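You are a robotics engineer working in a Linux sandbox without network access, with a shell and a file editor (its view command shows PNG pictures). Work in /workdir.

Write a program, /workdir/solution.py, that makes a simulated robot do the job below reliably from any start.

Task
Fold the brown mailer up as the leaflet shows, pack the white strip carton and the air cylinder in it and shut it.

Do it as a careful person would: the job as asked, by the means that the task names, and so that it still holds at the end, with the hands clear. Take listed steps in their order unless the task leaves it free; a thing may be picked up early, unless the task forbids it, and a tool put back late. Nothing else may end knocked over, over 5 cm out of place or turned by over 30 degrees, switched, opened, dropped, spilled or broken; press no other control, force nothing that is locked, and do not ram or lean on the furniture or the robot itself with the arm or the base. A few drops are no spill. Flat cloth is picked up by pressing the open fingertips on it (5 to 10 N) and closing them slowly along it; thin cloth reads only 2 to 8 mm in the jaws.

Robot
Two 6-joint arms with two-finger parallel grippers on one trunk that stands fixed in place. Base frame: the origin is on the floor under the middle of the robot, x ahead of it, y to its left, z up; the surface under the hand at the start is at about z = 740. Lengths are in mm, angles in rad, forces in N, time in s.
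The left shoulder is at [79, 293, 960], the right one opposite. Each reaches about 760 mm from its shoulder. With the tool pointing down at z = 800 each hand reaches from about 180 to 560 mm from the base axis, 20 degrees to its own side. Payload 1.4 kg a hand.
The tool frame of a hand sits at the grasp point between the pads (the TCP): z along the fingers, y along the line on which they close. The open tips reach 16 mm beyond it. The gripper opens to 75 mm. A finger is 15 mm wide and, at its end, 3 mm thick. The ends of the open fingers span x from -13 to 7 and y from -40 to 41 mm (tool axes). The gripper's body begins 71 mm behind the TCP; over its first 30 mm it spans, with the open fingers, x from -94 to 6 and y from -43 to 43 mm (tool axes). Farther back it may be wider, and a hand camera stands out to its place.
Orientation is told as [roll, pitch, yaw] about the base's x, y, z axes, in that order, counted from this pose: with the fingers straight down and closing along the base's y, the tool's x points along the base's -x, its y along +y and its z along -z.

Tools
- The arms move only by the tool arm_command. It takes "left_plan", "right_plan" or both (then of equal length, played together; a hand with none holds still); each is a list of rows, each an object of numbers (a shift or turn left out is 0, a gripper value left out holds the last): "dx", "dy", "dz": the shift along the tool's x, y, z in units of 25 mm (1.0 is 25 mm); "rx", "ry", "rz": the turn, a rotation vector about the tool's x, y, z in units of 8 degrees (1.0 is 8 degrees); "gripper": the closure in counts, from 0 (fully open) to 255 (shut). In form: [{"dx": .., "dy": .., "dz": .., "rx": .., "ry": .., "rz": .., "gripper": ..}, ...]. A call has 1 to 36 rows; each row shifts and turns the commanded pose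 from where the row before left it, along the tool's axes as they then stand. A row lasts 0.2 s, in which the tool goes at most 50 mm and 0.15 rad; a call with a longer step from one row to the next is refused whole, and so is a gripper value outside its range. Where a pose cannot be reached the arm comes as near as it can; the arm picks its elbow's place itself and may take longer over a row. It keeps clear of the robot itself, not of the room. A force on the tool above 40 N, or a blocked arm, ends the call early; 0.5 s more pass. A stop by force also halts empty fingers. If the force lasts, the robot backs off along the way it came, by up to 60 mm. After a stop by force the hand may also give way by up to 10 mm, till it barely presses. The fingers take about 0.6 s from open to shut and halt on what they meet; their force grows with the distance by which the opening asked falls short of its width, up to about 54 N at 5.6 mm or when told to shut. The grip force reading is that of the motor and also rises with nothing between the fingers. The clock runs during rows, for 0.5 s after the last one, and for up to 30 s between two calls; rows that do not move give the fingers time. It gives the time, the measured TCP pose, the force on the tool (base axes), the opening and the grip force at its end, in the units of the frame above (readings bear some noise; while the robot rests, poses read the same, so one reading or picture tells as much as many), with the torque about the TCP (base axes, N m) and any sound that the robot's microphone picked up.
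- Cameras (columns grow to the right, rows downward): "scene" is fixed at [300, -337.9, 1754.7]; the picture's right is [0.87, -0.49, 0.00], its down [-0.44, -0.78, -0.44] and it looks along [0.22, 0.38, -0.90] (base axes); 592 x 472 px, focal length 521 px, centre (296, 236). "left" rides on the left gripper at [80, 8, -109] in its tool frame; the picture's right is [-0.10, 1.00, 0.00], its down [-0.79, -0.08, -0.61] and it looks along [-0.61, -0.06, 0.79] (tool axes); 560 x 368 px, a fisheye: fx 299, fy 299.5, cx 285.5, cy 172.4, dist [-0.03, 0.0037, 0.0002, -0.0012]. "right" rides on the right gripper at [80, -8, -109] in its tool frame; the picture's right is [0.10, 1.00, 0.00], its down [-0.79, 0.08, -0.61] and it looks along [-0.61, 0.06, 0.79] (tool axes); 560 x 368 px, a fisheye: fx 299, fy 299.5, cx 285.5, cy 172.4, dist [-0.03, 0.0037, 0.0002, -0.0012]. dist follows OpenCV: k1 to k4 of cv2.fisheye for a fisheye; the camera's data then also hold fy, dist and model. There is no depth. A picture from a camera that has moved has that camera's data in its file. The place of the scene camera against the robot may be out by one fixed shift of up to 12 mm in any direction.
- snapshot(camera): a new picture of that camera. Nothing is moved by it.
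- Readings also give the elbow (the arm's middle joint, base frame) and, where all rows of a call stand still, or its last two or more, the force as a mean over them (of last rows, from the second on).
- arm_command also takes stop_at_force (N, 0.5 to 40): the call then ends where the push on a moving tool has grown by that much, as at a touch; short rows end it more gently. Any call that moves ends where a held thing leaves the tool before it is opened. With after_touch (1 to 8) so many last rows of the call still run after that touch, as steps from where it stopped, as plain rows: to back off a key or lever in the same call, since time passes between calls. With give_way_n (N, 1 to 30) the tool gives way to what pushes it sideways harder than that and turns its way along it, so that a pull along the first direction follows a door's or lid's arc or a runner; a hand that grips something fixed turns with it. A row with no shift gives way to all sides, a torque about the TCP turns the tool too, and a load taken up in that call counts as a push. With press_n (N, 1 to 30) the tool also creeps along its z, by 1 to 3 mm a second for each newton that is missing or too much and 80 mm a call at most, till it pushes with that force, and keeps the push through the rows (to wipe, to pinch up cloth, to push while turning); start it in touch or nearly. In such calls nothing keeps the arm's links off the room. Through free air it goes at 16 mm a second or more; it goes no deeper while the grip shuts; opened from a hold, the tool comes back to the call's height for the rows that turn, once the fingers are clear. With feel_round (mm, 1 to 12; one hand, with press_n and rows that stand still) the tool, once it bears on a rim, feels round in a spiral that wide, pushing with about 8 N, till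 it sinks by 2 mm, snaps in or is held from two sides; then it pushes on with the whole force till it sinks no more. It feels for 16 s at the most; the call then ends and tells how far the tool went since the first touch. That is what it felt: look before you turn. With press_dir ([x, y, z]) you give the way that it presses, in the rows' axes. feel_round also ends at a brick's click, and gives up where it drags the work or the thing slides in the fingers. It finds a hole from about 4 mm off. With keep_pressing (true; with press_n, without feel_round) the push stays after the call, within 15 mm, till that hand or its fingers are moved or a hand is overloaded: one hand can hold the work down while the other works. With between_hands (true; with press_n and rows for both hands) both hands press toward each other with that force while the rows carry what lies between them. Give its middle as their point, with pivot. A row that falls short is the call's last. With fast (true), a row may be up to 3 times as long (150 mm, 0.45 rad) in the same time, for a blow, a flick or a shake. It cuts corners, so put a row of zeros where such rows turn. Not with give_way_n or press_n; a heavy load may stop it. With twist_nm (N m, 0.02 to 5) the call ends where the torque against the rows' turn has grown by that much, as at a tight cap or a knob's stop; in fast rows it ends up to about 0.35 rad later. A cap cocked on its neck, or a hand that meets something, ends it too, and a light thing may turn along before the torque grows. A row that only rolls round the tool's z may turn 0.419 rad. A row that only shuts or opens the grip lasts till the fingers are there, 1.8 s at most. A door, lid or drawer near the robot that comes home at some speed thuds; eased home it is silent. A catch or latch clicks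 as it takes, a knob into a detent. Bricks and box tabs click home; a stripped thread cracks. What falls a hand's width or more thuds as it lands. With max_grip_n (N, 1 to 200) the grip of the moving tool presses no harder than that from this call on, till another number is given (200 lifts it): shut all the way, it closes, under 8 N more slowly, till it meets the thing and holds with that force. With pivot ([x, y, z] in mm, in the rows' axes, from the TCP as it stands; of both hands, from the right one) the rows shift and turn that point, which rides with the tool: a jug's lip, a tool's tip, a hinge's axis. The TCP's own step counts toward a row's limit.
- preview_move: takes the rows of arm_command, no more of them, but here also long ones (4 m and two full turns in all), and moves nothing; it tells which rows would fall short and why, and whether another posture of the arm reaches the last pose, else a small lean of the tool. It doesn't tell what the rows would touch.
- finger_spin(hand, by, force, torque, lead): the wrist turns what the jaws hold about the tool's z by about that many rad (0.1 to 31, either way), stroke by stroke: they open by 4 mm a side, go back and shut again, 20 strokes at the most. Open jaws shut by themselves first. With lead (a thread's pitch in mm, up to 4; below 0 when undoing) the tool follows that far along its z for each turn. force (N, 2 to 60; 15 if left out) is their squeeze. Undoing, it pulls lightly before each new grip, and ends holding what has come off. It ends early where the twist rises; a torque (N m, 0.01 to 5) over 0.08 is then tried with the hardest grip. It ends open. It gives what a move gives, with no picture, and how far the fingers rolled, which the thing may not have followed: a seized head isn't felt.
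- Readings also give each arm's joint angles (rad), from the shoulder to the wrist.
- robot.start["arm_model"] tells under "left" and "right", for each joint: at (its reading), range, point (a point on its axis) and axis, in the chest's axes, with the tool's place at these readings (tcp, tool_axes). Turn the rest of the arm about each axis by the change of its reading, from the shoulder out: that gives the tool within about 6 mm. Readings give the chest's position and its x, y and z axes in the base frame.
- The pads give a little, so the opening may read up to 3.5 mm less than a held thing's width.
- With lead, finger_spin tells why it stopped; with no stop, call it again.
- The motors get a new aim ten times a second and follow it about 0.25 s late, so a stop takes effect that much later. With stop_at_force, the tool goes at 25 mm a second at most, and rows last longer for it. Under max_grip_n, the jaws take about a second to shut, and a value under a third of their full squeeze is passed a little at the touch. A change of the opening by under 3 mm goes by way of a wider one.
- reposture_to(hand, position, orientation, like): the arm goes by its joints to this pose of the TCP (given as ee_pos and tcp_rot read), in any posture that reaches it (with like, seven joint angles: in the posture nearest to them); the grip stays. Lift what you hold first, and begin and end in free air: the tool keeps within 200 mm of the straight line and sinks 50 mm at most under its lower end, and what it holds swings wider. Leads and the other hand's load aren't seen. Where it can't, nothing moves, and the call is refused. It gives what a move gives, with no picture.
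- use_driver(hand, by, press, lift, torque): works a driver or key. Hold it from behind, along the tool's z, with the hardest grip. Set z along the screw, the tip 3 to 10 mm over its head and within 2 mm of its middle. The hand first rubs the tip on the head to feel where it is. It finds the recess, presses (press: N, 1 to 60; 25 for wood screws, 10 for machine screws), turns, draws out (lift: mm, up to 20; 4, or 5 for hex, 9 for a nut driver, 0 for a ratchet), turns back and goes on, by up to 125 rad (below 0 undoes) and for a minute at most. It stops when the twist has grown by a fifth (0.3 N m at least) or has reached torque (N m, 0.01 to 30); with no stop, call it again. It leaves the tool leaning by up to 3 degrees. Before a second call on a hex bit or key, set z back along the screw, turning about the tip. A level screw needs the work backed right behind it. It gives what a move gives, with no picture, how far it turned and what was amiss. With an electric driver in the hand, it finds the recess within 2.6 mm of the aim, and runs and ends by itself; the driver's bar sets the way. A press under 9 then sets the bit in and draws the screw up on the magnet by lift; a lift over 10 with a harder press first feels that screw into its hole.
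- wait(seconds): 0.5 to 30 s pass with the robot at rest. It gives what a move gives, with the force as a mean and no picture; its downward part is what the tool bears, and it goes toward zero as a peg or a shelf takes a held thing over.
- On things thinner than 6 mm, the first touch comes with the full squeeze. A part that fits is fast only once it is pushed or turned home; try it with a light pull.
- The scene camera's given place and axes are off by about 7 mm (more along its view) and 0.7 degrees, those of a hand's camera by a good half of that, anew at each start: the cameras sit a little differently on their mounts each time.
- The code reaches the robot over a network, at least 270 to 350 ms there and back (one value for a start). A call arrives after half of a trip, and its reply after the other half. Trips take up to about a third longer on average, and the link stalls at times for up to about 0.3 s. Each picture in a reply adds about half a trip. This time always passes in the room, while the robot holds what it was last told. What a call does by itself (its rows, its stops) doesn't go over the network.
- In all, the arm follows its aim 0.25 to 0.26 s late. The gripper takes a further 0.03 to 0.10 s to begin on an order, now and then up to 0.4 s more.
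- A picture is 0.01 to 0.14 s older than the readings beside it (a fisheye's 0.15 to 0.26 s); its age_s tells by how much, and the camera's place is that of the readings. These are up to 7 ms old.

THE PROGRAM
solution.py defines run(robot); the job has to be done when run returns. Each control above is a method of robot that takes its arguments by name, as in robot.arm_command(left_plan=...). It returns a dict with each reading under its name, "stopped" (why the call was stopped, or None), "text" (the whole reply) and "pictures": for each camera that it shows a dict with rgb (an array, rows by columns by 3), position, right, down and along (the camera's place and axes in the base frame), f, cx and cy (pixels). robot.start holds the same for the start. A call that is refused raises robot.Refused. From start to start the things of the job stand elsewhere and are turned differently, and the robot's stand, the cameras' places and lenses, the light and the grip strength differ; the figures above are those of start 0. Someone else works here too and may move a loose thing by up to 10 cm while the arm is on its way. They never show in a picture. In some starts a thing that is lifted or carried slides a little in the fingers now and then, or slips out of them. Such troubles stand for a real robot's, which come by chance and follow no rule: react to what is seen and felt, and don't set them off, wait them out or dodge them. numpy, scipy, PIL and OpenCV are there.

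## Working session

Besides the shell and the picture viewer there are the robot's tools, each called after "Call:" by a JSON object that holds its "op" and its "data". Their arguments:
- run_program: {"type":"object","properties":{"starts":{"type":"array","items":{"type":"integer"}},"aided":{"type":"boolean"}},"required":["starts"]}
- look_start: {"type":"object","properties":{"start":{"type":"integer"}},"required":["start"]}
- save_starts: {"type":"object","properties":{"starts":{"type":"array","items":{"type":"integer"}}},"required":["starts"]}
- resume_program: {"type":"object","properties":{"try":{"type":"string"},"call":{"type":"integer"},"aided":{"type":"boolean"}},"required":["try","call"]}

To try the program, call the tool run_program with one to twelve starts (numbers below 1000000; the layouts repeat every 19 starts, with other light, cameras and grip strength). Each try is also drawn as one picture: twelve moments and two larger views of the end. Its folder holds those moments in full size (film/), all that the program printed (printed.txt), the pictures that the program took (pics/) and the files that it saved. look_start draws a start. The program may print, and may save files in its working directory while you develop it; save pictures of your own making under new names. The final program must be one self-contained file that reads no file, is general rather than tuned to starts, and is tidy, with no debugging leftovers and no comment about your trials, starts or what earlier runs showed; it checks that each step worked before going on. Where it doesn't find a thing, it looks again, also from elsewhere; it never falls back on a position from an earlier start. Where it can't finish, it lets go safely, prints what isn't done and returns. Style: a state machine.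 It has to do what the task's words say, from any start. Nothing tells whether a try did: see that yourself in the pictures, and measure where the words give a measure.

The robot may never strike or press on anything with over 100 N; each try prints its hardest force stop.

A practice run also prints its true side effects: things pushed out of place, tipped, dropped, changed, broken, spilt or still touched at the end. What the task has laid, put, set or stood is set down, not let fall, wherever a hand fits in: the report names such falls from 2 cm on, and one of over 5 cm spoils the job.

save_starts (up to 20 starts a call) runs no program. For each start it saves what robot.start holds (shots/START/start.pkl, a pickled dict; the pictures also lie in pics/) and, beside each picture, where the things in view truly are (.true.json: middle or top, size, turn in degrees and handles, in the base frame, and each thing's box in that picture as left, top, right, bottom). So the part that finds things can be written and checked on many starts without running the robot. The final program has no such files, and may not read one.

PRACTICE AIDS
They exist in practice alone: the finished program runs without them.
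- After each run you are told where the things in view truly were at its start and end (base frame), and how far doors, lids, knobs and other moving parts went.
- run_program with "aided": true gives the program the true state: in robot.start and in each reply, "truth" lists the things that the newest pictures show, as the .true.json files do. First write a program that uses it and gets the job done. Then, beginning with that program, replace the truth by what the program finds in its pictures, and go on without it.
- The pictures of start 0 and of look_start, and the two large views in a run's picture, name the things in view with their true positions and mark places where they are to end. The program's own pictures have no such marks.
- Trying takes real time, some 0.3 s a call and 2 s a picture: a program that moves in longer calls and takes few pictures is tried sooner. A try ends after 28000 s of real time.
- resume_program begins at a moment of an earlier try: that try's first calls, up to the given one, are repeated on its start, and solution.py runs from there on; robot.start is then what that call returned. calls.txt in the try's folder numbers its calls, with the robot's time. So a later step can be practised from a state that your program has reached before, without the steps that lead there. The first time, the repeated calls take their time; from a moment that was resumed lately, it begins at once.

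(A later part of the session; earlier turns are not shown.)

```bash
cd /workdir; sed -n 1,430p src/e_job.py
```

```text
# ---------------------------------------------------------------- the job

SIDEWAYS = (340, -55, 90)      # where the mailer lies while its front and back walls are raised
STRAIGHT = (374, 15, 0)         # and where it stands from then on
WORK_AREA = [(100, -130), (300, -315), (465, -315), (570, -265), (590, 0), (570, 285), (470, 345), (325, 345), (100, 130)]
PARKS = {'carton': (555, -300), 'cylinder': (535, 340)}
ASIDE = {'left': Way((300, 410, 1045), aim(0, 22), width=OPEN), 'right': Way((230, -540, 1045), aim(-40, 22), width=OPEN)}
BESIDE = Way((-45, 200, 130), lean(20, 0, 15))
SWINGS = {'left': (0, 30, 60), 'right': (0, -30)}      # how much farther out an arm may swing from there
OVER_LID = [Way((-25, 170, 110), lean(25), width=0), Way((-40, 170, 215), lean(10, 0, 20)), Way((-20, 120, 258), lean(10, 0, 35)), Way((10, 0, 258), lean(20, 0, 35))]
# Where each item is set down in the mailer, and how far forward it may end. It is set down aslant, for the wrist to clear the lid.
PACKING = {'carton': (pose((8, 0, CARD + 4), ry(-10) @ rz(90)), 1), 'cylinder': (pose((-18, 0, CARD + 1.5), ry(-5) @ rz(90)), -48)}
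WEDGE = (35, 28)               # how far from the flap's crease the jaws bear on the flap and on the lid
MATCH = .72                    # how well an item's print has to be matched
FIT = .7                       # and how much of the mailer's outline
PINCH = 0.3                    # the opening to ask for on card
VISITS = 10                    # how often a state is entered at most
STATES = ['survey', 'clear_table', 'turn_blank', 'crease_back', 'crease_front', 'back_wall', 'front_wall', 'turn_back',
          'ears right', 'ears left', 'square', 'crease_side left', 'roll_side left', 'crease_side right', 'roll_side right',
          'pack carton', 'pack cylinder', 'wing left', 'wing right', 'flap', 'tuck']
FRONT, BACK, SIDE = (59, 121.5), (59, 122, 237, 293), (103.4, 166.4, 173.2, 234.7)


def on_wall(x, hinge, angle, r, R, push=0, off=3, **rest):
    """The fingertip on the outside of a wall that stands at that angle on the crease y = hinge."""
    along = np.array([0, cosd(angle), sind(angle)])
    out = np.array([0, sind(angle), -cosd(angle)])
    return Way((x, hinge, CARD / 2) + r * along + off * out, R, push=-push * out, **rest)


def on_panel(name, point, angles, R, push=0, off=3, **rest):
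    """The fingertip on the outside of a panel, at a point that is told as the blank lies flat."""
    T = panel_poses(angles)[name]
    return Way(apply(T, (*point, -off)), R, push=push * T[:3, 2], **rest)


def by_edge(x, creases, angles, deep=18, tilt=0, pull=0, down=0, width=PINCH):
    """The jaws on the free edge of a strip of panels; its creases and, last, its edge lie flat at the given y."""
    P, turned = np.array([x, creases[0], CARD / 2]), 0
    for angle, length in zip(angles, np.diff(creases)):
        turned += angle
        along = np.array([0, cosd(turned), sind(turned)])
        P = P + length * along
    return Way(P - deep * along, lean(90 - turned, 0, tilt), push=pull * along + (0, 0, -down), width=width)


def over(grip):
    """The way above a grip from which the hand's camera sees the whole item."""
    return grip.but(P=(45 * np.sign(grip.R[0, 0]) + 85 * -grip.R[0, 2], 0, 100), width=OPEN)


def footprint(name, margin=0):
    return [(x, y, 0) for x, y in band(-ITEMS[name][0] / 2 - margin, ITEMS[name][0] / 2 + margin, ITEMS[name][1] / 2 + margin)]


class Floor:
    """A map of the table, in cells of 4 mm."""

    POINTS = np.dstack([*np.meshgrid(np.arange(0, 800, 4.), np.arange(-600, 600, 4.)), np.full((300, 200), TABLE)])

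    @staticmethod
    def cells(*polygons):
        mask = np.zeros((300, 200), np.uint8)
        for P in polygons:
            cv2.fillPoly(mask, [((np.array(P)[:, :2] + (0, 600)) / 4).round().astype(np.int32)], 1)
        return mask > 0


class Job:
    def __init__(self, robot):
        self.arms = Arms(robot)
        self.eyes = Eyes(self.arms)
        self.box, self.angles, self.items, self.doubts = np.eye(4), {}, {}, {}

    def work(self):
        """Runs the states. After trouble the hands let go, the mailer is looked at anew and the state is tried again."""
        state, visits, upset = 'survey', collections.Counter(), False
        while state != 'done' and visits[state] < VISITS:
            visits[state] += 1
            try:
                if upset:
                    self.let_go()
                    if state != 'survey':
                        self.see(shift=20, turn=8)
                state, upset = self.step(state), False
            except (Trouble, self.arms.robot.Refused) as trouble:
                print(f'{state}: {trouble}')
                upset = True
        try:
            self.stand_aside() if state == 'done' else self.let_go()
        except (Trouble, self.arms.robot.Refused) as trouble:
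            print(f'The hands may not be clear: {trouble}')
        print('The mailer is packed and shut.' if state == 'done' else 'Not done: ' + ', '.join(STATES[STATES.index(state):]))

    def step(self, state):
        name, *what = state.split()
        return getattr(self, name)(*what)

    @property
    def frame(self):
        """The mailer's frame, turned by quarters to lie about as the robot's does."""
        return self.box @ pose(R=rz(-90 * round(yaw_of(self.box) / 90)))

    def move(self, paths, **how):
        """Takes hands through ways that are given for the left hand in the working frame."""
        self.arms.go({h: [w.sided(h).moved(self.frame) for w in ways] for h, ways in paths.items()}, **how)

    def press(self, hand, way, force=16, drag=0):
        self.arms.press(hand, way.but(push=(0, drag, -force)).sided(hand).moved(self.frame))

    def firmly(self, hand, ways, **how):
        """Takes a hand through ways one by one, and makes up for how far it is held back."""
        more = np.zeros(3)
        for way in ways:
            self.move({hand: [way.shifted(*more)]}, **how)
            lag = self.arms.lag(hand) @ self.frame[:3, :3] * (1, SIGN[hand], 1)
            more = np.clip(more + .7 * (lag - more), -20, 20)

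    def here(self, hand):
        return self.arms.way[hand].moved(inv(self.frame)).sided(hand)

    def fit(self, view, known, shift, turn, scale=1):
        """Fits the mailer to a view, from about these angles. Gives the share of its outline that is borne out, its pose and its angles."""
        names = list(PANELS)[1:] + ['tilt']
        sigma = np.array([scale * self.doubts.get(n, 7 * (n in known)) or 1.5 * (n in PANELS) for n in names])
        mean = np.array([known.get(n, 0) for n in names])
        flat = lambda u: self.box @ pose((scale * shift * u[0], scale * shift * u[1], 0), rz(scale * turn * u[2]))
        state = lambda u: (flat(u) @ about((59, 0, 0), (0, 1, 0), abs(sigma[-1] * u[-1])), dict(zip(names, mean + sigma * u[3:])))
        u, covariance, share = settle([view], state, 3 + len(names))
        angles = state(u)[1]
        #% self.arms.robot.compare(flat(u), angles, dict(zip(['x', 'y', 'yaw'] + names, np.sqrt(np.diag(covariance)) * np.r_[shift, shift, turn, sigma])), share)
        return share, flat(u), {n: angles[n] for n in PANELS if n in known or n in self.doubts}

    def doubt(self, *names, by=25):
        """Notes the creases that are about to be worked, whose angles may then be far from the known ones."""
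        self.doubts = dict.fromkeys(names, by)

    def see(self, *guesses, shift=10, turn=3):
        """Looks at the mailer, whose angles should now be as in one of the guesses. In doubt, looks again with the arms away."""
        guesses = [{**self.angles, **guess} for guess in guesses or [{}]]
        self.angles = guesses[0]
        for look, scales in ((lambda: self.eyes.look('scene'), [1]), (self.overview, [1, 2, 4])):
            view = look()
            for scale in scales if look == self.overview or view.shown(self.box, self.angles) > .45 else []:
                share, box, angles = max((self.fit(view, guess, shift, turn, scale) for guess in guesses), key=lambda fit: fit[0])
                if share > FIT:
                    self.box, self.angles, self.doubts = box, angles, {}
                    return
        raise Trouble('the mailer does not look as it should')

    def overview(self):
        """A picture of the scene camera, for which each arm swings out to where it hides least."""
        self.stand_aside()
        arcs = {}
        for h in HANDS:
            turns = [about(self.arms.model[h].root[:3, 3], (0, 0, 1), deg) for deg in SWINGS[h]]
            balls = np.array(self.eyes.limbs(h))
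            shades = [self.eyes.shade(np.c_[apply(X, balls[:, :3]), balls[:, 3]]) + .03 * k for k, X in enumerate(turns)]
            arcs[h] = [ASIDE[h].moved(X) for X in turns[:np.argmin(shades) + 1]]
        arcs = {h: arc for h, arc in arcs.items() if len(arc) > 1}
        if arcs:
            self.arms.go(arcs, rest=1)
        view = self.eyes.look('scene')
        if arcs:
            self.arms.go({h: arc[::-1] for h, arc in arcs.items()})
        return view

    def let_go(self):
        """Opens jaws that hold the card, backs the hands out along their fingers and stands aside."""
        for h in HANDS:
            way = self.arms.way[h].by_tip().but(width=self.arms.width(h) + 12 * (1 < self.arms.width(h) < 55))
            back = way.but(P=way.P - 45 * way.R[:, 2])
            if way.P[2] < TABLE + 240:
                self.arms.go({h: [way, back if self.arms.reaches(h, back) else way]}, step=12, max_grip_n=200)
        self.stand_aside()
        self.arms.anchor()

    def stand_aside(self):
        """Takes the hands up over the lid, and then out of the scene camera's view of the table."""
        for h in HANDS:
            way = self.arms.way[h].by_tip()
            if gap(way.T, ASIDE[h].T)[0] > 30:
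                x, y, z = way.P
                straight = [way.but(P=(x, y, top)) for top in np.arange(TABLE + 260, z, -30)]
                tilted = [way.but(P=(max(x, 300), y, max(z, TABLE + 260)), R=ry(-tilt) @ way.R) for tilt in (0, 15, 30)]
                first = next((up for up in straight if self.arms.reaches(h, up)), way)
                self.arms.go({h: [first, next((up for up in tilted if self.arms.reaches(h, up)), first)]})
                self.arms.travel(h, ASIDE[h])

    def viewpoint(self, hand, R, taken):
        """A way, far from those taken, from which the hand's camera sees much of the flat blank."""
        def worth(way):
            P = apply(inv(way.T @ self.arms.model[hand].lens) @ self.box, OUTLINE_POINT)
            pixels = np.abs(lens(self.arms.robot.start['pictures'][hand], P) - (280, 160))
            seen = (pixels < (250, 140)).all(1) & (np.linalg.norm(P, axis=1) < 450)
            return seen.sum() + .2 * min([np.linalg.norm(way.P - other.P) for other in taken] + [150])
        ways = [Way(P, R).sided(hand) for P in itertools.product(range(280, 461, 45), range(-100, 261, 45), (815, 880))]
        return next(way for way in sorted(ways, key=worth, reverse=True) if self.arms.reaches(hand, way, 20))

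    def survey(self):
        """Finds the blank and, by views of it, the errors of the arms and the cameras."""
        scene = self.overview()
        box = scene.find_blank()
        if box is None:
            raise Trouble('the blank was not found')
        self.box, shots = box, []
        for h in HANDS:
            ways = []
            for stance in ((0, -90, 30), (0, -55, 0), (50, -10, 0), (55, 0, 25), (15, 0, 25), (10, 55, 0), (0, 0, 0)):
                ways.append(self.viewpoint(h, lean(*stance), ways))
                self.arms.travel(h, ways[-1], rest=2)
                view = self.eyes.look(h)
                shots.append((h, self.arms.joints(h), view))
            self.arms.travel(h, ASIDE[h])
        box = self.eyes.calibrate(box, scene, shots)
        if box is None:
            raise Trouble('the views of the blank do not agree')
        self.box = box
        #% self.arms.robot.gauge(self)
        return 'clear_table'

    def find(self, name):
        """Looks for an item all over the table, with the arms out of the way."""
        view = self.overview()
        value, place = view.find_item(name, (450, 200 * SIGN[ITEM_HAND[name]]), 400)
        #% self.arms.robot.compare_item(name, value, place)
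        if value < MATCH:
            raise Trouble(f'the {name} was not found')
        self.items[name] = place
        flat = view.cover(self.box, self.angles) | view.fill([view.pixels(apply(place, footprint(name, 22)))])
        self.eyes.note_room(view.bare() | ndimage.binary_dilation(flat, iterations=4))

    def fits(self, way):
        """Whether a hand stays clear of the mailer's side walls, once they stand."""
        x, y, z = np.abs(apply(inv(self.box) @ way.T, HAND_EDGES)).T
        return 'left outer' not in self.angles or not ((x < 65) & (88 < y) & (y < 112) & (z < 74)).any()

    def corners(self, name):
        """An item's corners in the mailer's frame."""
        return apply(inv(self.box) @ self.items[name], footprint(name))

    def inside(self, name):
        return bool((np.abs(self.corners(name)[:, :2]) < (64, 100)).all())

    def holds(self, name, goal):
        """The best grip on an item (in its own frame) with which it can be set at the goal, and its pose there."""
        hand, place = ITEM_HAND[name], self.items[name]
        grips = [(abs(shift) + abs(tilt), Way((shift, 0, 7), aim(heading, tilt))) for heading in (0, 180)
                 for shift in (0, -20, 20, -40, 40) for tilt in (0, 15, -15, 30, -30, 42) if abs(shift) < ITEMS[name][0] / 3]
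        options = [(cost + 15 * (self.eyes.risk(grip.moved(place)) + self.eyes.risk(grip.moved(T))), grip, T)
                   for cost, grip in grips for T in (goal, goal @ pose(R=rz(180)))]
        for _, grip, T in sorted(options, key=lambda option: option[0]):
            ways = grip.moved(place), over(grip).moved(place), grip.moved(T), grip.moved(T).shifted(z=85)
            if all(self.fits(way) and self.arms.reaches(hand, way) for way in ways):
                return grip, T
        return None, None

    def look_at(self, name, near, reach, level=0):
        """An item's pose as its hand's camera sees it near a point, or None."""
        value, place = self.eyes.look(ITEM_HAND[name]).find_item(name, near, reach, level)
        #% self.arms.robot.compare_item(name, value, place)
        return place if value > MATCH else None

    def pick(self, name, goal):
        """Takes an item so that it can be set down at the goal. Gives the hand's ways at both places."""
        hand = ITEM_HAND[name]
        for _ in range(6):
            place = self.items[name]
            grip, turned = self.holds(name, goal)
            if grip is None:
                self.fetch(name)
                continue
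            self.arms.travel(hand, over(grip).moved(place), rest=1)
            seen = self.look_at(name, place[:3, 3], 110)
            if seen is None:
                self.find(name)
                continue
            self.items[name] = seen @ pose(R=rz(180 * (abs(yaw_of(inv(place) @ seen)) > 90)))
            if gap(place, self.items[name])[0] > 15 or gap(place, self.items[name])[1] > .17:
                continue
            start, wide = grip.moved(self.items[name]), ITEMS[name][1] + 14 if self.inside(name) else OPEN
            self.arms.go({hand: [start.but(width=wide).shifted(z=45), start]}, step=22, rest=1)
            self.arms.go({hand: [start.but(width=0)]}, rest=3, max_grip_n=30)
            if abs(self.arms.width(hand) - ITEMS[name][1]) < 6:
                return start, grip.moved(turned)
            self.arms.go({hand: [start.but(width=wide)]}, rest=2, max_grip_n=200)
            self.arms.go({hand: [start.shifted(z=85)]})
        raise Trouble(f'the {name} could not be picked up')

    def fetch(self, name):
        """Draws an item that can't be gripped where it lies toward its parking place, under a fingertip."""
        hand, (length, _, height) = ITEM_HAND[name], ITEMS[name]
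        ends = apply(self.items[name], [(s * (length / 2 - 22), 0, height) for s in (1, -1)])
        P = min(ends, key=lambda end: self.arms.span(hand, end))
        step = unit(np.r_[np.subtract(PARKS[name], (70, 0)) - P[:2], 0])
        at = lambda far, z, push: Way(P + far * step + (0, 0, z), self.arms.stance(hand, P + far * step), push=push, width=0)
        self.arms.travel(hand, at(0, 70, (0, 0, 0)))
        self.arms.go({hand: [at(0, 12, (0, 0, 0))]}, rest=1)
        self.arms.go({hand: [at(0, 0, (0, 0, -3.5)), at(110, 0, 1.5 * step + (0, 0, -3.5))]}, step=10)
        self.arms.go({hand: [at(110, 0, (0, 0, 0)), at(110, 70, (0, 0, 0))]}, step=15)
        self.find(name)

    def set_down(self, name, way, room):
        """Lowers a held item the last bit, opens the jaws by `room` and lifts the hand."""
        hand = ITEM_HAND[name]
        self.arms.go({hand: [way.but(push=(0, 0, -2))]}, step=8, rest=1)
        self.arms.go({hand: [way.but(width=min(ITEMS[name][1] + room, OPEN))]}, rest=2, max_grip_n=200)
        self.arms.go({hand: [way.shifted(z=30), way.shifted(z=95)]}, step=20)

    def bare_between(self, name, goal):
        """Whether an item would pass over bare table alone on its way to the goal."""
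        swept = Floor.cells(*[apply(blend(self.items[name], goal, s), footprint(name, 8)) for s in np.linspace(0, 1, 15)])
        return self.eyes.clear(Floor.POINTS[swept]).mean() > .99 and not (swept & Floor.cells(apply(self.box, [(x, y, 0) for x, y in band(-75, 75, 115)]))).any()

    def transfer(self, name, goal, via=None):
        """Picks an item up and sets it down at the goal. Into the mailer it goes from the point via, over the side wall."""
        hand = ITEM_HAND[name]
        for _ in range(6):
            start, end = self.pick(name, goal)
            stop = end if via is None else end.but(P=(*via[:2], end.P[2]))
            low = 35 if via is None or self.bare_between(name, stop.T @ inv(start.T) @ self.items[name]) else 85
            high = low if via is None else 85
            try:
                self.arms.go({hand: [start.shifted(z=low)]}, step=30, keep=True)
                self.arms.travel(hand, stop.shifted(z=low), keep=True)
                self.arms.go({hand: [stop.shifted(z=high), end.shifted(z=high), end.shifted(z=14)]}, step=25, keep=True)
                if self.arms.width(hand) > ITEMS[name][1] - 6:
                    self.items[name] = goal
                    return self.set_down(name, end, 30 if via is None else 8)
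            except Slip:
                pass
            except Trouble:
                if abs(self.arms.width(hand) - ITEMS[name][1]) < 6:
                    self.arms.go({hand: [self.arms.way[hand].but(P=(*self.arms.way[hand].P[:2], start.P[2] + 85))]})
                    self.arms.travel(hand, start.shifted(z=85))
                    self.set_down(name, start, 30)
                raise
            self.find(name)
            self.arms.anchor()
        raise Trouble(f'the {name} keeps slipping out of the jaws')

    def clear_table(self):
        """Moves the items out of the room that the work needs, to bare parts of the table."""
        stops = [blend(self.box, on_table(*SIDEWAYS), s) for s in np.linspace(0, 1, 25)]
        panels = [np.c_[outline, np.zeros(len(outline))] for _, _, _, outline in PANELS.values()]
        needed = Floor.cells(WORK_AREA) | ndimage.binary_dilation(Floor.cells(*[apply(T, P) for T in stops for P in panels]), iterations=5)
        for name in ITEMS:
            self.find(name)
        for name in ITEMS:
            if (needed & Floor.cells(apply(self.items[name], footprint(name)))).any():
                self.transfer(name, self.parking(name, needed))
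        return 'turn_blank'

    def parking(self, name, needed):
        """A place for an item outside the needed cells, from which its hand can easily take it again."""
        hand, options = ITEM_HAND[name], []
        for x, y, yaw in itertools.product(range(-300, 91, 15), range(-90, 91, 15), (0, 25, -25, 50, -50, 90)):
            spot = on_table(*np.add(PARKS[name], (x, y)), yaw)
            if not (needed & Floor.cells(apply(spot, footprint(name, 6)))).any() and self.eyes.clear(Floor.POINTS[Floor.cells(apply(spot, footprint(name, 20)))]).mean() > .99:
                options.append((math.hypot(x, y) + abs(yaw) / 2 + 15 * self.eyes.risk(Way((0, 0, 7), aim(0, 20)).moved(spot)), spot))
        for _, spot in sorted(options, key=lambda option: option[0]):
            if any(self.arms.reaches(hand, Way((0, 0, 7), aim(0, tilt)).moved(spot)) for tilt in (0, 15, 30)):
                #% print('park', name, spot[:2, 3], yaw_of(spot))
                return spot
        raise Trouble(f'there is no room for the {name}')

    def drag(self, goal):
        """Slides the flat blank toward the goal under two fingertips, set far apart on small panels."""
        spots = [(x, s * y, CARD) for x, y in ((-90, 127), (0, 135), (90, 127), (185, 115), (265, 0), (-90, 0)) for s in (1, -1)]
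        for share in (1, .7, .5, .3):
            stops = [blend(self.box, goal, s) for s in np.linspace(0, share, 7)]
            tracks = [np.array([apply(T, spot) for T in stops]) for spot in spots]
            handy = {h: [t for t in tracks if t[:, 0].min() > 268 and self.arms.span(h, t).max() < 530] for h in HANDS}
            pairs = [((a - b)[:, 1].min(), a, b) for a in handy['left'] for b in handy['right']]
            apart, *pair = max(pairs, key=lambda p: p[0], default=(0,))
            if apart > 190:
                break
        else:
            raise Trouble('the blank lies out of reach')
        ways = {h: [Way(P, self.arms.stance(h, P), push=2.5 * unit(v + 1e-6) + (0, 0, -4.5), width=0)
                    for P, v in zip(track, np.gradient(track, axis=0))] for h, track in zip(HANDS, pair)}
        both = lambda k, *legs: {h: [ways[h][k].shifted(z=z).but(push=(0, 0, -f)) for z, f in legs] for h in HANDS}
        self.arms.go(both(0, (45, 0), (10, 0)))
        self.arms.go(both(0, (0, 0), (0, 4.5)), step=6)
        self.arms.go(ways, step=16, turn=.08)
        self.arms.go(both(-1, (0, 4), (0, 0), (10, 0), (45, 0)), step=15)
        self.arms.go({h: [Way((330, 270, TABLE + 130), aim(), width=0).sided(h)] for h in HANDS})
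        self.box = stops[-1]

    def turn_blank(self):
        x, y, yaw = SIDEWAYS
        left = yaw - yaw_of(self.box)
        if abs(left) < 5 and np.hypot(*(self.box[:2, 3] - (x, y))) < 12:
            self.arms.anchor()
            return 'crease_back'
        stages = max(1, math.ceil(abs(left) / 62))
        goal = blend(self.box, on_table(x, y, yaw), 1 / stages)
        self.drag(blend(self.box, goal, 1.15))
        self.see(shift=20, turn=8)
        return 'turn_blank'

    def pinch(self, hand, grip, wide=50):
        """Shuts the jaws, which stand round a card, and tells whether they hold it."""
        self.move({hand: [grip.but(width=wide)]}, step=10)
        self.move({hand: [grip]}, rest=1)
        if self.arms.width(hand) > 1.2:
            return True
        self.move({hand: [grip.but(width=wide)]})
        return False

    def scoop(self, hand, y, z, grip):
        """Slides one jaw, at the height z, under a raised edge at y and takes the edge. Tells whether that worked."""
        low = lambda dy, dz: Way((grip.P[0], y + dy, z + dz), lean(54), (0, 28, 16), width=56)
        self.move({hand: [low(18, 12), low(10, 0)]}, step=20)
        self.move({hand: [low(-15, 0)]}, step=7)
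        #@ **self.arms.later
        if abs(self.frame[:3, 1] @ self.arms.lag(hand)) < 9 and self.pinch(hand, grip, 56):
            return True
        self.move({hand: [low(20, 16)]})
        return False

    def take_edge(self, hand, names, creases, lifted, grip):
        """Takes the free edge of a strip of panels between the jaws, which end at the grip.

        If the strip lies flat, a fingertip is pressed against the edge, rolled in under it and lifts it till the creases stand at
        the angles `lifted`. The edge then stays far enough off the table for a jaw to go under it.
        """
        x, y = grip.P[0], creases[-1]
        edge = lambda deep, **how: by_edge(x, creases, [self.angles.get(name, 0) for name in names], deep, **how)
        height = edge(0).P[2]
```

```bash
cd /workdir; sed -n 430,880p src/e_job.py
```

```text
        height = edge(0).P[2]
        if height > 55:
            self.move({hand: [edge(-35, width=50).shifted(z=30), edge(-25, width=50)]})
            if self.pinch(hand, edge(20)):
                return
            raise Trouble('a raised edge was missed')
        self.move({hand: [Way((x, y + 15, 95), lean(14, 6), width=0)]})
        if height > 12 and self.scoop(hand, y, 4, grip):
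            return
        pry = lambda dy, z, out, heading, tilt, *push: Way((x, y + dy, z), lean(out, heading, tilt), (6.5, -3, 16), (0, *push), 0)
        arc = [by_edge(x, creases, s * np.array(lifted), deep=14).P for s in (.7, 1)]
        for _ in range(3):
            self.move({hand: [pry(14, 40, 14, 6, 0, 0, 0), pry(11, 14, 14, 6, 0, 0, 0)]})
            self.move({hand: [pry(7, 0, 14, 6, 0, 0, -2), pry(0, 0, 14, 6, 0, -5, -2)]}, step=4)
            self.move({hand: [pry(0, 0, 14, 6, 0, -8, -1), pry(0, 5, 14, 6, -8, -8, 0), pry(0, 10, 14, 6, -25, -8, 0), pry(0, 11, 16, -15, -25, -8, 0),
                              pry(-1, 18, 38, -15, -25, -4, 0), pry(-3, 32, 54, -15, -22, -3, 0)]}, step=4)
            self.move({hand: [pry(-15, 42, 58, -10, -15, -1, 0), *[pry(P[1] - y, P[2], 56, -3, -5, 0, 0) for P in arc]]}, step=9, turn=.1)
            self.move({hand: [pry(arc[0][1] - y, arc[0][2], 56, 0, 0, 0, 0), pry(16, 45, 54, 0, 0, 0, 0)]}, step=20)
            if self.scoop(hand, y, 4, grip):
                return
        raise Trouble('an edge of the blank could not be lifted')

    def pin_from_front(self):
        """Pins the base with the right hand, which comes from above in case the blank has tipped onto its lid."""
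        hold = Way((-15, 20, CARD), lean(52), (0, 3, 16), width=0)
        if not self.arms.presses('right'):
            self.move({'right': [hold.but(P=(-15, 130, 135), R=lean(35)), hold.but(P=(-15, 35, 115), R=lean(28))]})
            self.move({'right': [hold.but(P=(-15, 22, 35), R=lean(35)), hold.shifted(z=14)]}, step=18, rest=1)
            self.press('right', hold)

    def crease_back(self):
        """Raises the back wall by the lid's far edge, to give it a first bend."""
        arc = lambda *angles, **how: by_edge(0, BACK, angles, **how)
        self.doubt('back', 'lid', 'tilt', by=15)
        self.pin_from_front()
        #@ later=dict(back=9, lid=10, flap=9)
        self.take_edge('left', ('back', 'lid', 'flap'), BACK, (29, 13, 4), arc(12, 4, 2))
        #@ back=80, lid=2, flap=0
        self.move({'left': [*[arc(a, b, 0, pull=3) for a, b in ((18, 6), (28, 3), (40, 3), (53, 3), (66, 3)) if a > self.angles.get('back', 0)],
                            arc(82, 1, 0, pull=2)]}, step=12)
        #@ back=48, lid=0
        self.move({'left': [arc(66, 0, 0), arc(48, 0, 0)]}, step=20)
        self.angles.update(back=30, lid=5)
        self.check_pinch('left')
        return 'crease_front'

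    def check_pinch(self, hand):
        if self.arms.width(hand) < 1.2:
            raise Trouble(f'the card is not in the {hand} hand')

    def crease_front(self):
        """Tips the blank by its lid, so that the right hand can take the front wall and give it a first bend."""
        x, tip = -15, 26
        arc = lambda *angles, **how: by_edge(0, BACK, angles, **how)
        if not 1.2 < self.arms.width('left') < 6:
            return 'crease_back'
        self.move({'right': [Way((-15, 30, 20), lean(55)), Way((x, 140, 75), lean(50))]})
        #@ M=self.box @ about((59, 0, 0), (0, 1, 0), 13), later={}
        self.move({'left': [arc(32, 0, 0), arc(17, 0, 0)]}, step=12)
        if not self.scoop('right', 120, 14, by_edge(x, (-59, 121.5), [tip])):
            raise Trouble('the front wall was not caught')
        self.move({'left': [arc(17, 0, 0, width=50), arc(22, 0, 0, deep=-20, width=50).but(R=lean(60))]}, step=20)
        bend = lambda angle, **how: by_edge(x, FRONT, [angle], **how)
        #@ front=34
        self.move({'right': [bend(32), bend(45, down=2.5)]}, step=8)
        self.check_pinch('right')
        #@ front=19
        self.move({'right': [bend(30), bend(30, width=30), bend(30, deep=-20, width=30), Way((x, 145, 80), lean(45))]}, step=12)
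        self.pin_from_front()
        self.see({'front': 13}, shift=15, turn=4)
        return 'back_wall'

    def back_wall(self):
        """Pushes the back wall far over and holds it there, so that it springs back to about upright."""
        x, start = -10, self.angles['back']
        if start > 72:
            return 'front_wall'
        self.doubt('back')
        push = lambda *steps: [on_wall(x, 59, a, 52, lean(out), f, width=0) for a, out, f in steps if a > start]
        ways = push((48, 72, 0), (60, 68, 1), (75, 60, 3), (88, 52, 5), (100, 45, 6), (115, 35, 7), (128, 25, 8), (140, 15, 12))
        self.pin_from_front()
        self.move({'left': [Way((x, 295, 150), lean(50), width=0), Way((x, 290, 60), lean(70)), Way((x, 220, 30), lean(70)), Way((x, 121, 27), lean(70))]})
        #@ back=140
        self.move({'left': ways}, step=8)
        self.arms.wait(8)
        #@ back=84
        self.move({'left': push((125, 25, 4), (105, 40, 2), (84, 50, 0)) + [Way((x, 90, 55), lean(50))]}, step=12)
        self.see({'back': 82})
        return 'back_wall'

    def front_wall(self):
        """The same for the front wall, while the left hand pins the base from over the lid."""
        x, start = np.clip(314 - apply(self.frame, (0, -59, 0))[0], -32, 0), self.angles['front']
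        if start > 72:
            return 'turn_back'
        self.doubt('front')
        push = lambda *steps: [on_wall(x, 59, a, 51, lean(out, 0, tilt), f, width=0) for a, out, tilt, f in steps if a > start]
        under = lambda r, off: on_wall(x, 59, start, r, lean(54), off=off, width=0)
        hold = Way((x + 77, 10, CARD), lean(0, 0, 3), width=0)
        clear = [Way((-15, 30, 25), lean(50))] * self.arms.presses('right') + [Way((x, 145, 75), lean(50), width=0), Way((x, 142, 18), lean(56))]
        self.move({'left': OVER_LID + [Way((20, 0, 110), lean(0, 0, 10)), hold.shifted(z=14)], 'right': clear}, rest=1)
        self.press('left', hold, 22, -2)
        #@ front=30
        self.move({'right': [Way((x, 132, 4), lean(54), width=0), under(51, 8.5)]}, step=8)
        #@ front=140
        self.move({'right': push((25, 58, 0, 3), (48, 62, 0, 3.5), (70, 60, 8, 4), (90, 58, 12, 4.5), (110, 56, 12, 5.5), (126, 53, 12, 7), (140, 50, 12, 10))}, step=8, turn=.08)
        self.arms.wait(8)
        #@ front=84
        self.move({'right': push((125, 52, 12, 4), (105, 52, 10, 2), (84, 50, 8, 0)) + [Way((x, 105, 62), lean(45))]}, step=12)
        self.move({'left': [hold, Way((35, 5, 130), lean(0, 0, 15)), *OVER_LID[:1:-1], Way((-60, 330, 200), lean(0, 0, 10))],
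                   'right': [Way((-10, 140, 95), lean(25))]})
        self.see({'front': 81}, {'front': start})
        self.arms.anchor()
        return 'front_wall'

    def slide(self, goal, heading=90):
        """Takes the mailer by its front wall and slides it to the goal."""
        slant = 90 - self.angles['front']
        grip = lambda box, width=PINCH: Way((-59 - 38 * sind(slant), 0, 38), ry(-slant) @ aim(heading), width=width).moved(box)
        self.arms.go({'right': [Way((-115, 0, 100), aim(min(heading, 0)), width=40).moved(self.box), grip(self.box, 40).shifted(z=55), grip(self.box, 40)]}, rest=1)
        self.arms.go({'right': [grip(self.box)]}, rest=1)
        self.check_pinch('right')
        #@ M=goal
        self.arms.go({'right': [grip(blend(self.box, goal, s)) for s in (.25, .5, .75, 1)]}, step=15, turn=.08)
        self.box = goal
        self.arms.go({'right': [grip(goal, 40)]}, rest=1)
        self.arms.go({'right': [grip(goal, 40).shifted(z=55), Way((-115, 0, 100), aim(0)).moved(goal)]})

    def turn_back(self):
        """Slides the mailer round till the lid is on the far side."""
        goal = on_table(*STRAIGHT)
        if gap(self.box, goal)[0] < 12 and abs(yaw_of(self.box)) < 4:
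            return 'ears right'
        if yaw_of(self.box) > 60:
            self.slide(blend(self.box, goal, .5), -90)
        else:
            self.slide(goal)
        self.see()
        return 'turn_back'

    def rise(self, *hands):
        """Takes hands out of the box and to their own sides."""
        paths = {}
        for h in hands:
            now = self.here(h).by_tip()
            paths[h] = [now, now.but(P=(now.P[0] - 25, now.P[1] + 12, 95)) if now.P[2] < 90 else now, BESIDE]
        if any(gap(path[0].T, BESIDE.T)[0] > 20 for path in paths.values()):
            self.move(paths)

    def review(self, *guesses):
        """Ends a step: takes both hands off the mailer and looks at it."""
        self.rise(*HANDS)
        self.see(*guesses)

    def ready(self, room=32):
        """Begins a step: brings both hands beside the mailer, and the mailer back to its place if it has wandered."""
        self.rise(*HANDS)
        x, y = self.box[:2, 3] - STRAIGHT[:2]
        if not (-14 < x < room and abs(y) < 28 and abs(yaw_of(self.box)) < 7) and self.angles.get('lid', 0) < 20:
            self.slide(on_table(*STRAIGHT))
            self.review()
            self.rise(*HANDS)
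        self.arms.anchor()

    def hold(self, hand, x=-14, z=CARD):
        """Pins the base to the table, through what lies on it up to the height z."""
        way = Way((x, 8 - z / 3, z), lean(23 - z / 5, 0, 22), (6.5, 3, 16), width=0)
        self.move({hand: [way.but(P=(-45, 150, 110)), way.but(P=(x - 26, 20, 95)), way.shifted(z=14)]})
        self.press(hand, way)

    def front_ear(self, hand):
        at = lambda a, out, heading, back, f, off=4: on_panel('left front ear', (-83, 142), {**self.angles, 'left front ear': a}, lean(out, heading, 0, back), f, off, width=0)
        first = at(0, 10, 68, 20, 0, 18)
        self.move({hand: [first.shifted(z=70), first]})
        #@ **{hand + ' front ear': 70}
        self.move({hand: [at(0, 10, 68, 20, 0), at(35, 15, 58, 18, 1), at(70, 25, 35, 16, 1.5)]}, step=9)
        #@ **{hand + ' front ear': 140}
        self.move({hand: [at(95, 32, 15, 18, 1.5), at(120, 38, 0, 18, 1.5), at(140, 42, 0, 16, 2)]}, step=9)
        self.arms.wait(7)
        #@ **{hand + ' front ear': 83}
        self.move({hand: [at(110, 40, 0, 18, 1), at(83, 40, 0, 18, 0, 10), at(83, 45, 0, 10, 0, 60).shifted(z=10)]}, step=15)

    def back_ear(self, hand):
        at = lambda a, out, tilt, f, off=6: on_panel('left back ear', (86, 142), {**self.angles, 'left back ear': a}, lean(out, 0, tilt), f, off, width=0)
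        first = at(0, 62, -8, 0, 20)
        self.move({hand: [first.shifted(-60, 50, 15), first.shifted(0, 45, 10), first]})
        #@ **{hand + ' back ear': 70}
        self.move({hand: [at(0, 62, -8, 0), at(35, 62, 0, 1), at(70, 62, 12, 2)]}, step=9)
        #@ **{hand + ' back ear': 140}
        self.move({hand: [at(95, 62, 24, 2.5), at(120, 60, 30, 3), at(148, 63, 32, 4.5)]}, step=9)
        self.arms.wait(7)
        #@ **{hand + ' back ear': 83}
        self.move({hand: [at(110, 60, 30, 1), at(83, 55, 20, 0, 12), at(83, 45, 15, 0, 60).shifted(-20, 0, 15)]}, step=15)

    def square(self):
        """Pushes the front and back walls, which have given way, upright again."""
        hand = 'left'
        if min(self.angles['back'], self.angles['front']) > 75:
            return 'crease_side left'
        self.ready(14)
        self.hold('right')
        back = lambda a, y, f=0, off=8: on_panel('back', (160, y), {'back': a}, lean(62, 0, -10), f, off, width=0)
        #@ back=66
        self.move({hand: [back(66, 165, 0, 20).shifted(x=-50, z=-20), back(66, 165, 0, 16), back(66, 108, 0, 16)]}, step=20)
        #@ back=92
        self.move({hand: [back(93, 108, 1)]}, step=8, rest=2)
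        #@ back=83
        self.move({hand: [back(78, 108), back(78, 170, 0, 12)]}, step=15)
        front = lambda a, y, f=0, off=4: on_panel('front', (-106, y), {'front': a}, lean(10, 62, 0, 20), f, off, width=0)
        #@ front=66
        self.move({hand: [Way((20, 180, 70), lean(40, 20, 0, 10)), front(66, 150, 0, 14).shifted(z=20), front(66, 70, 0, 14)]}, step=25)
        #@ front=92
        self.move({hand: [front(92, 70, 2)]}, step=8, rest=2)
        #@ front=83
        self.move({hand: [front(78, 70), front(78, 90, 0, 8).shifted(z=50)]}, step=15)
        self.review({'back': 81, 'front': 81})
        return 'crease_side left' if self.angles['back'] > 75 else 'square'

    def ears(self, hand):
        front, back = f'{hand} front ear', f'{hand} back ear'
        if min(self.angles.get(front, 0), self.angles.get(back, 0)) > 60:
            return 'ears left' if hand == 'right' else 'square'
        self.ready(14)
        self.doubt(front, back)
        self.hold(OTHER[hand])
        if self.angles.get(front, 0) <= 60:
            self.front_ear(hand)
        if self.angles.get(back, 0) <= 60:
            self.back_ear(hand)
        self.review({front: 86, back: 82, 'back': 67, 'front': 72})
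        return f'ears {hand}'

    def crease_side(self, hand):
        """Raises a side wall by its edge, then bends the inner wall against the outer one."""
        arc = lambda outer, bend, **how: by_edge(-6, SIDE, (outer, bend / 2, bend / 2), tilt=24, **how)
        names = [f'{hand} {part}' for part in ('outer', 'top', 'inner')]
        if self.angles.get(names[1], 0) + self.angles.get(names[2], 0) > 40:
            return f'roll_side {hand}'
        self.ready()
        self.doubt(names[0], names[2], by=20)
        self.hold(OTHER[hand])
        #@ later={hand + ' outer': 12, hand + ' top': 9, hand + ' inner': 9}
        self.take_edge(hand, names, SIDE, (32, 8, 7), arc(24, 10))
        #@ **{hand + ' outer': 82, hand + ' top': 0, hand + ' inner': 0}
        self.move({hand: [arc(45, 6, pull=2), arc(65, 4, pull=2), arc(82, 2, pull=1)]}, step=10)
        self.arms.wait(2)
        #@ **{hand + ' outer': 25, hand + ' top': 20, hand + ' inner': 20}
        self.move({hand: [arc(55, 10), arc(25, 40, down=1.5)]}, step=10)
        self.check_pinch(hand)
        self.rise(OTHER[hand])
        #@ **{hand + ' outer': 0, hand + ' top': 59, hand + ' inner': 59}
        self.move({hand: [arc(2, 65, down=2.5), arc(0, 90, down=3), arc(0, 118, down=3)]}, step=8)
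        self.arms.wait(4)
        #@ **{hand + ' outer': 35, hand + ' top': 36, hand + ' inner': 36}
        self.move({hand: [arc(15, 90, down=1), arc(35, 72)]}, step=10)
        #@ **{hand + ' outer': 42}
        self.move({hand: [arc(38, 72, width=45), arc(42, 66, deep=-25, width=45), Way((-20, 215, 150), lean(15, 0, 18))]}, step=15)
        self.review(dict(zip(names, (21, 1, 60))))
        return f'crease_side {hand}'

    def roll_side(self, hand):
        """One jaw stands the outer wall up, the other leads the inner wall over, and the palm presses its tabs home."""
        x, r = 20, 36
        names = [f'{hand} {part}' for part in ('outer', 'top', 'inner')]
        start = self.angles[names[0]]
        if start > 78:
            return 'crease_side right' if hand == 'left' else 'pack carton'
        def lead(outer, bend, out, tilt, inward=0, down=0, width=None, off=2):
            angles = {'left outer': outer, 'left top': bend * bend / 400, 'left inner': bend - bend * bend / 400}
            way = on_panel('left inner', (x, SIDE[2] + r), angles, lean(out, 0, tilt), 0, off)
            width = width or (SIDE[0] + 2 - way.P[1]) / cosd(out)
            return way.but(at=(0, -width / 2, 16), push=(0, -inward, -down), width=width)
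        self.ready()
        self.doubt(names[0])
        self.hold(OTHER[hand])
        first = lead(start, 60, 58, 18, width=50, off=22)
        self.move({hand: [first.shifted(-30, 25, 70), first]})
        #@ **{hand + ' outer': 70, hand + ' top': 5, hand + ' inner': 70}
        self.move({hand: [lead(start, 60, 58, 18, width=50)] + [lead(45, 66, 56, 22, 1.2, 0, 54)] * int(start < 40) + [lead(70, 72, 54, 26, 2, 0, 56)]}, step=9)
        #@ **{hand + ' outer': 90}
        self.firmly(hand, [lead(84, 72, 51, 30, 2.5, 0, 57), lead(90, 76, 47, 32, 2.5)], step=7)
        #@ **{hand + ' top': 64, hand + ' inner': 96}
        self.firmly(hand, [lead(90, bend, out, tilt, 2, down) for bend, out, tilt, down in
                           ((88, 40, 34, 1.5), (100, 33, 36, 2.5), (112, 28, 37, 3), (124, 23, 38, 3), (136, 18, 38, 2.5), (148, 13, 38, 2), (160, 8, 38, 1))], step=4)
        self.move({hand: [lead(90, 161, 6, 38)]}, step=4)
        self.rise(OTHER[hand])
        self.latch(hand)
        self.review({**dict.fromkeys(names, 90), 'back': 85, 'front': 85}, dict(zip(names, (52, 37, 73))))
        return f'roll_side {hand}'

    def latch(self, hand):
        """Squeezes the double wall lightly, which brings the tabs over their slots, and presses on its top till they click."""
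        clicks = self.arms.clicks
        palm = lambda z, width, force=0: Way((-38, 100, z), lean(0, 0, 47), (6, 0, -71), (0, 0, -force), width)
        #@ **{hand + ' top': 60, hand + ' inner': 120}
        self.move({hand: [palm(92, 15)]}, step=5, retries=8)
        self.move({hand: [palm(70, 15), palm(70, 9.5)]}, step=6, rest=2, retries=8)
        for force, width in ((6, 9.5), (12, 9.5), (18, 9.5), (24, 9.5), (28, 9.5), (28, 8.8), (28, 10.2), (28, 9.2)):
            self.move({hand: [palm(66, width, force)]}, rest=3, retries=8)
            #@ **{hand + ' top': 90, hand + ' inner': 90}
            if self.arms.clicks > clicks:
                break
        #% self.arms.robot.snapshot(camera='scene')
        self.move({hand: [palm(66, width), palm(75, width)]}, step=8, retries=8)
        self.move({hand: [palm(75, 28)]}, rest=2)
        self.move({hand: [palm(100, 28), Way((-10, 100, 100), lean(0, 0, 35))]}, step=20)

    def pack(self, name):
        """Sets an item down in the mailer. The carton, which comes first, is then pushed to the back wall."""
        hand, (place, front) = ITEM_HAND[name], PACKING[name]
        if self.inside(name) and self.corners(name)[:, 0].min() > front:
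            return 'pack cylinder' if name == 'carton' else 'wing left'
        self.ready()
        finger = lambda x, y, z, push=0, width=0: Way((x, y, z), lean(0, -90, 0, 8), push=(push, 0, 0), width=width)
        if not (name == 'carton' and self.inside(name) and self.corners(name)[:, 0].min() > -35):
            self.transfer(name, self.box @ place, apply(self.box, (-10, 230 * SIGN[hand], 0)))
        if name == 'carton':
            x = self.corners(name)[:, 0].min() - 15
            self.arms.travel(hand, finger(x, 0, 95).sided(hand).moved(self.box))
            self.move({hand: [finger(x, 0, 12)]}, step=20)
            self.move({hand: [finger(7, 0, 12, .5)]}, step=8, rest=1)
            self.move({hand: [finger(-8, 0, 14), finger(-10, 0, 95)]}, step=25)
            self.items[name] = self.box @ pose((32, 0, 0), rz(90))
        self.arms.travel(hand, finger(-10, 45, 110, width=OPEN).sided(hand).moved(self.box), rest=1)
        seen = self.look_at(name, self.items[name][:3, 3], 60, CARD)
        self.move({hand: [finger(-40, 170, 120)]})
        self.review()
        if seen is None:
            self.find(name)
        else:
            self.items[name] = seen
        return f'pack {name}'

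    def wing(self, hand):
        """Leads a wing of the lid round with the tip of one jaw and squeezes it against the lid, which the other jaw backs."""
        def lead(angle, push=0, off=2, width=None):
            way = on_panel('left wing', (172, 131), {**self.angles, 'left wing': angle}, lean(60, 88), push, off)
            width = width or on_panel('lid', (172, 0), self.angles, DOWN).P[0] - way.P[0]
            return way.but(at=(3, width / 2, 16), width=width)
        if self.angles.get(f'{hand} wing', 0) > 62:
            return 'wing right' if hand == 'left' else 'flap'
        self.ready()
        self.doubt(f'{hand} wing')
        self.hold(OTHER[hand], -18, CARD + ITEMS['cylinder'][2])
        first = lead(0, 0, 22, width=30)
        self.move({hand: [first.shifted(-50, 75, 10), first.shifted(0, 55, 5), first]})
        #@ **{hand + ' wing': 70}
        self.move({hand: [lead(0, 0, 5, width=30), lead(30, 2.5, 5, width=45), lead(70, 2, 3, 56)]}, step=8)
        #@ **{hand + ' wing': 135}
        self.firmly(hand, [lead(90, 1.5, width=52), lead(105, 1.5), lead(120, 1), lead(135)], step=5)
        self.move({hand: [lead(146)]}, step=5)
        self.arms.wait(7)
        #@ **{hand + ' wing': 80}
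        self.move({hand: [lead(120, width=48), lead(95, width=56), lead(80, 0, 8, width=60), lead(80, 0, 50, width=60)]}, step=12)
        self.review({f'{hand} wing': 80}, {f'{hand} wing': 30})
        return f'wing {hand}'

    @property
    def lid(self):
        """How far the lid has turned from flat, together with the back wall."""
        return self.angles['back'] + self.angles.get('lid', 0)

    def lid_pose(self, lid, flap=None):
        """The lid's pose when it has turned that far, or the flap's at that angle to it."""
        return panel_poses({**self.angles, 'lid': lid - self.angles['back'], 'flap': flap or 0})['lid' if flap is None else 'flap']

    def flap(self):
        """Takes the tuck flap by its left end and bends it square. The lid gives a little with it."""
        lid, start = self.lid, self.angles.get('flap', 0)
        if start > 30:
            return 'tuck'
        def grip(more, flap, push=0, out=0, width=0):
            way = Way((277, 73 + out, CARD / 2), ry(90) @ lean(75, 90), width=width).moved(self.lid_pose(lid + more, flap))
            return way.but(push=-push * self.lid_pose(lid + more)[:3, 0])
        near = Way((15, 200, 225), lean(40, 80, 15), width=40)
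        self.ready()
        self.doubt('lid', 'flap', by=10)
        self.move({'left': [near, grip(0, start, 0, 50, 40), grip(0, start, 0, 0, 40)]}, step=25, rest=1)
        self.move({'left': [grip(0, start)]}, rest=1)
        self.check_pinch('left')
        #@ flap=90, lid=self.angles.get('lid', 0) + 7
        self.move({'left': [grip(0, start, 4)] + [grip(7, flap, 4.5) for flap in (16, 35, 55, 75, 92) if flap > start]}, step=7, turn=.08, retries=6)
        #% self.arms.robot.snapshot(camera='scene')
        self.arms.wait(7)
        #@ flap=50, lid=self.angles.get('lid', 0)
        self.move({'left': [grip(4, 72, 2), grip(1, 52)]}, step=12, retries=6)
        self.move({'left': [grip(1, 52, width=20)]}, rest=1)
        self.move({'left': [grip(1, 52, 0, 50, 20), near]}, step=20)
        self.review({'flap': 50}, {'flap': start})
        return 'flap'

    def take_wedge(self):
        """One jaw leads the flap down, the other comes behind the lid, and they take both like a wedge. Gives that way on the flat lid."""
        def lead(more, flap, push=0, off=0, width=None):
            lid = self.lid + more
            front = apply(self.lid_pose(lid, flap), (237 + WEDGE[0], 0, -off))
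            x, _, z = apply(self.lid_pose(lid), (237 - WEDGE[1], 0, 0)) - front
            width = width or math.hypot(x, z) - .7
            tilt = max(math.degrees(math.atan2(z, x)), 6 - flap / 4.5)
            return Way(front, ry(-tilt) @ lean(40, -90), (6, -width / 2, 16), -push * self.lid_pose(lid)[:3, 0], width)
        first = lead(0, 35, 0, 10, 58)
        self.move({'right': [first.but(P=(-20, 170, 240), R=lean(35, -45, 10)), first.shifted(z=45), first]}, step=25)
        #@ flap=100, lid=self.angles.get('lid', 0) + 8
        self.move({'right': [lead(0, 45, 0, 2, 58), lead(4, 60, 2, 0, 58)]}, step=6)
        self.firmly('right', [lead(7, 75, 4.5, 0, 58), lead(8, 88, 6, 0, 54), lead(8, 100, 6, 0, 49)], step=5)
        #% self.arms.robot.snapshot(camera='scene')
        more = self.here('right').P - lead(8, 100).P
        wedge = lead(8, 110, 6)
        #@ flap=110
        self.move({'right': [lead(8, 105, 6, 0, 44).shifted(*more), wedge.shifted(*more)]}, step=6, rest=2)
        #% self.arms.robot.snapshot(camera='scene')
        return wedge.moved(inv(self.lid_pose(self.lid + 8)))

    def press_lid(self, lid, tilt=0, width=64, down=0):
        """The tip of the far jaw on the lid."""
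        P = apply(self.lid_pose(lid), (237 - WEDGE[1], 0, 0))
        return Way(P, ry(-tilt) @ lean(40, -90), (6, width / 2, 16), (0, 0, -down), width)

    def tuck(self):
        """Carries the wedge of lid and flap down till the flap is behind the front wall, frees the flap and presses the lid home."""
        if self.lid > 168:
            return 'done'
        self.ready()
        self.doubt('lid', 'flap')
        wedge = self.take_wedge()
        carry = lambda lid, along: wedge.but(push=(-along, 0, 2)).moved(self.lid_pose(lid))
        #@ lid=147 - self.angles['back']
        self.move({'right': [carry(lid, along) for lid, along in ((110, 5), (122, 4), (135, 3), (147, 2.2)) if lid > self.lid + 8 or lid > 140]}, step=6, retries=6)
        #% self.arms.robot.snapshot(camera='scene')
        #@ lid=160 - self.angles['back']
        self.move({'right': [carry(155, 1.8)]}, step=6, rest=1, retries=6)
        more = np.clip(self.arms.lag('right')[2], -15, 5)
        self.move({'right': [carry(159, 1.5).shifted(z=more)]}, step=5, rest=1, retries=6)
        #% self.arms.robot.snapshot(camera='scene')
        #@ flap=92, lid=163 - self.angles['back']
        self.move({'right': [self.press_lid(*row).shifted(z=more) for row in ((160, 33, wedge.width + 8, 2.5), (163, 20, wedge.width + 17, 2.5))]}, step=5, retries=6)
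        #% self.arms.robot.snapshot(camera='scene')
        #@ flap=84, lid=181 - self.angles['back']
        self.move({'right': [self.press_lid(169, 6, 64, 3), self.press_lid(176, 0, 64, 5), self.press_lid(182, 0, 64, 9)]}, step=5, retries=6)
        #% self.arms.robot.snapshot(camera='scene')
        self.arms.wait(10)
        self.move({'right': [self.press_lid(181), self.press_lid(181).shifted(z=30)]}, step=4)
        self.arms.wait(5)
        self.review({'lid': 178 - self.angles['back'], 'flap': 84, 'left wing': 90, 'right wing': 90}, {'lid': 52, 'flap': 62})
        return 'tuck'
```

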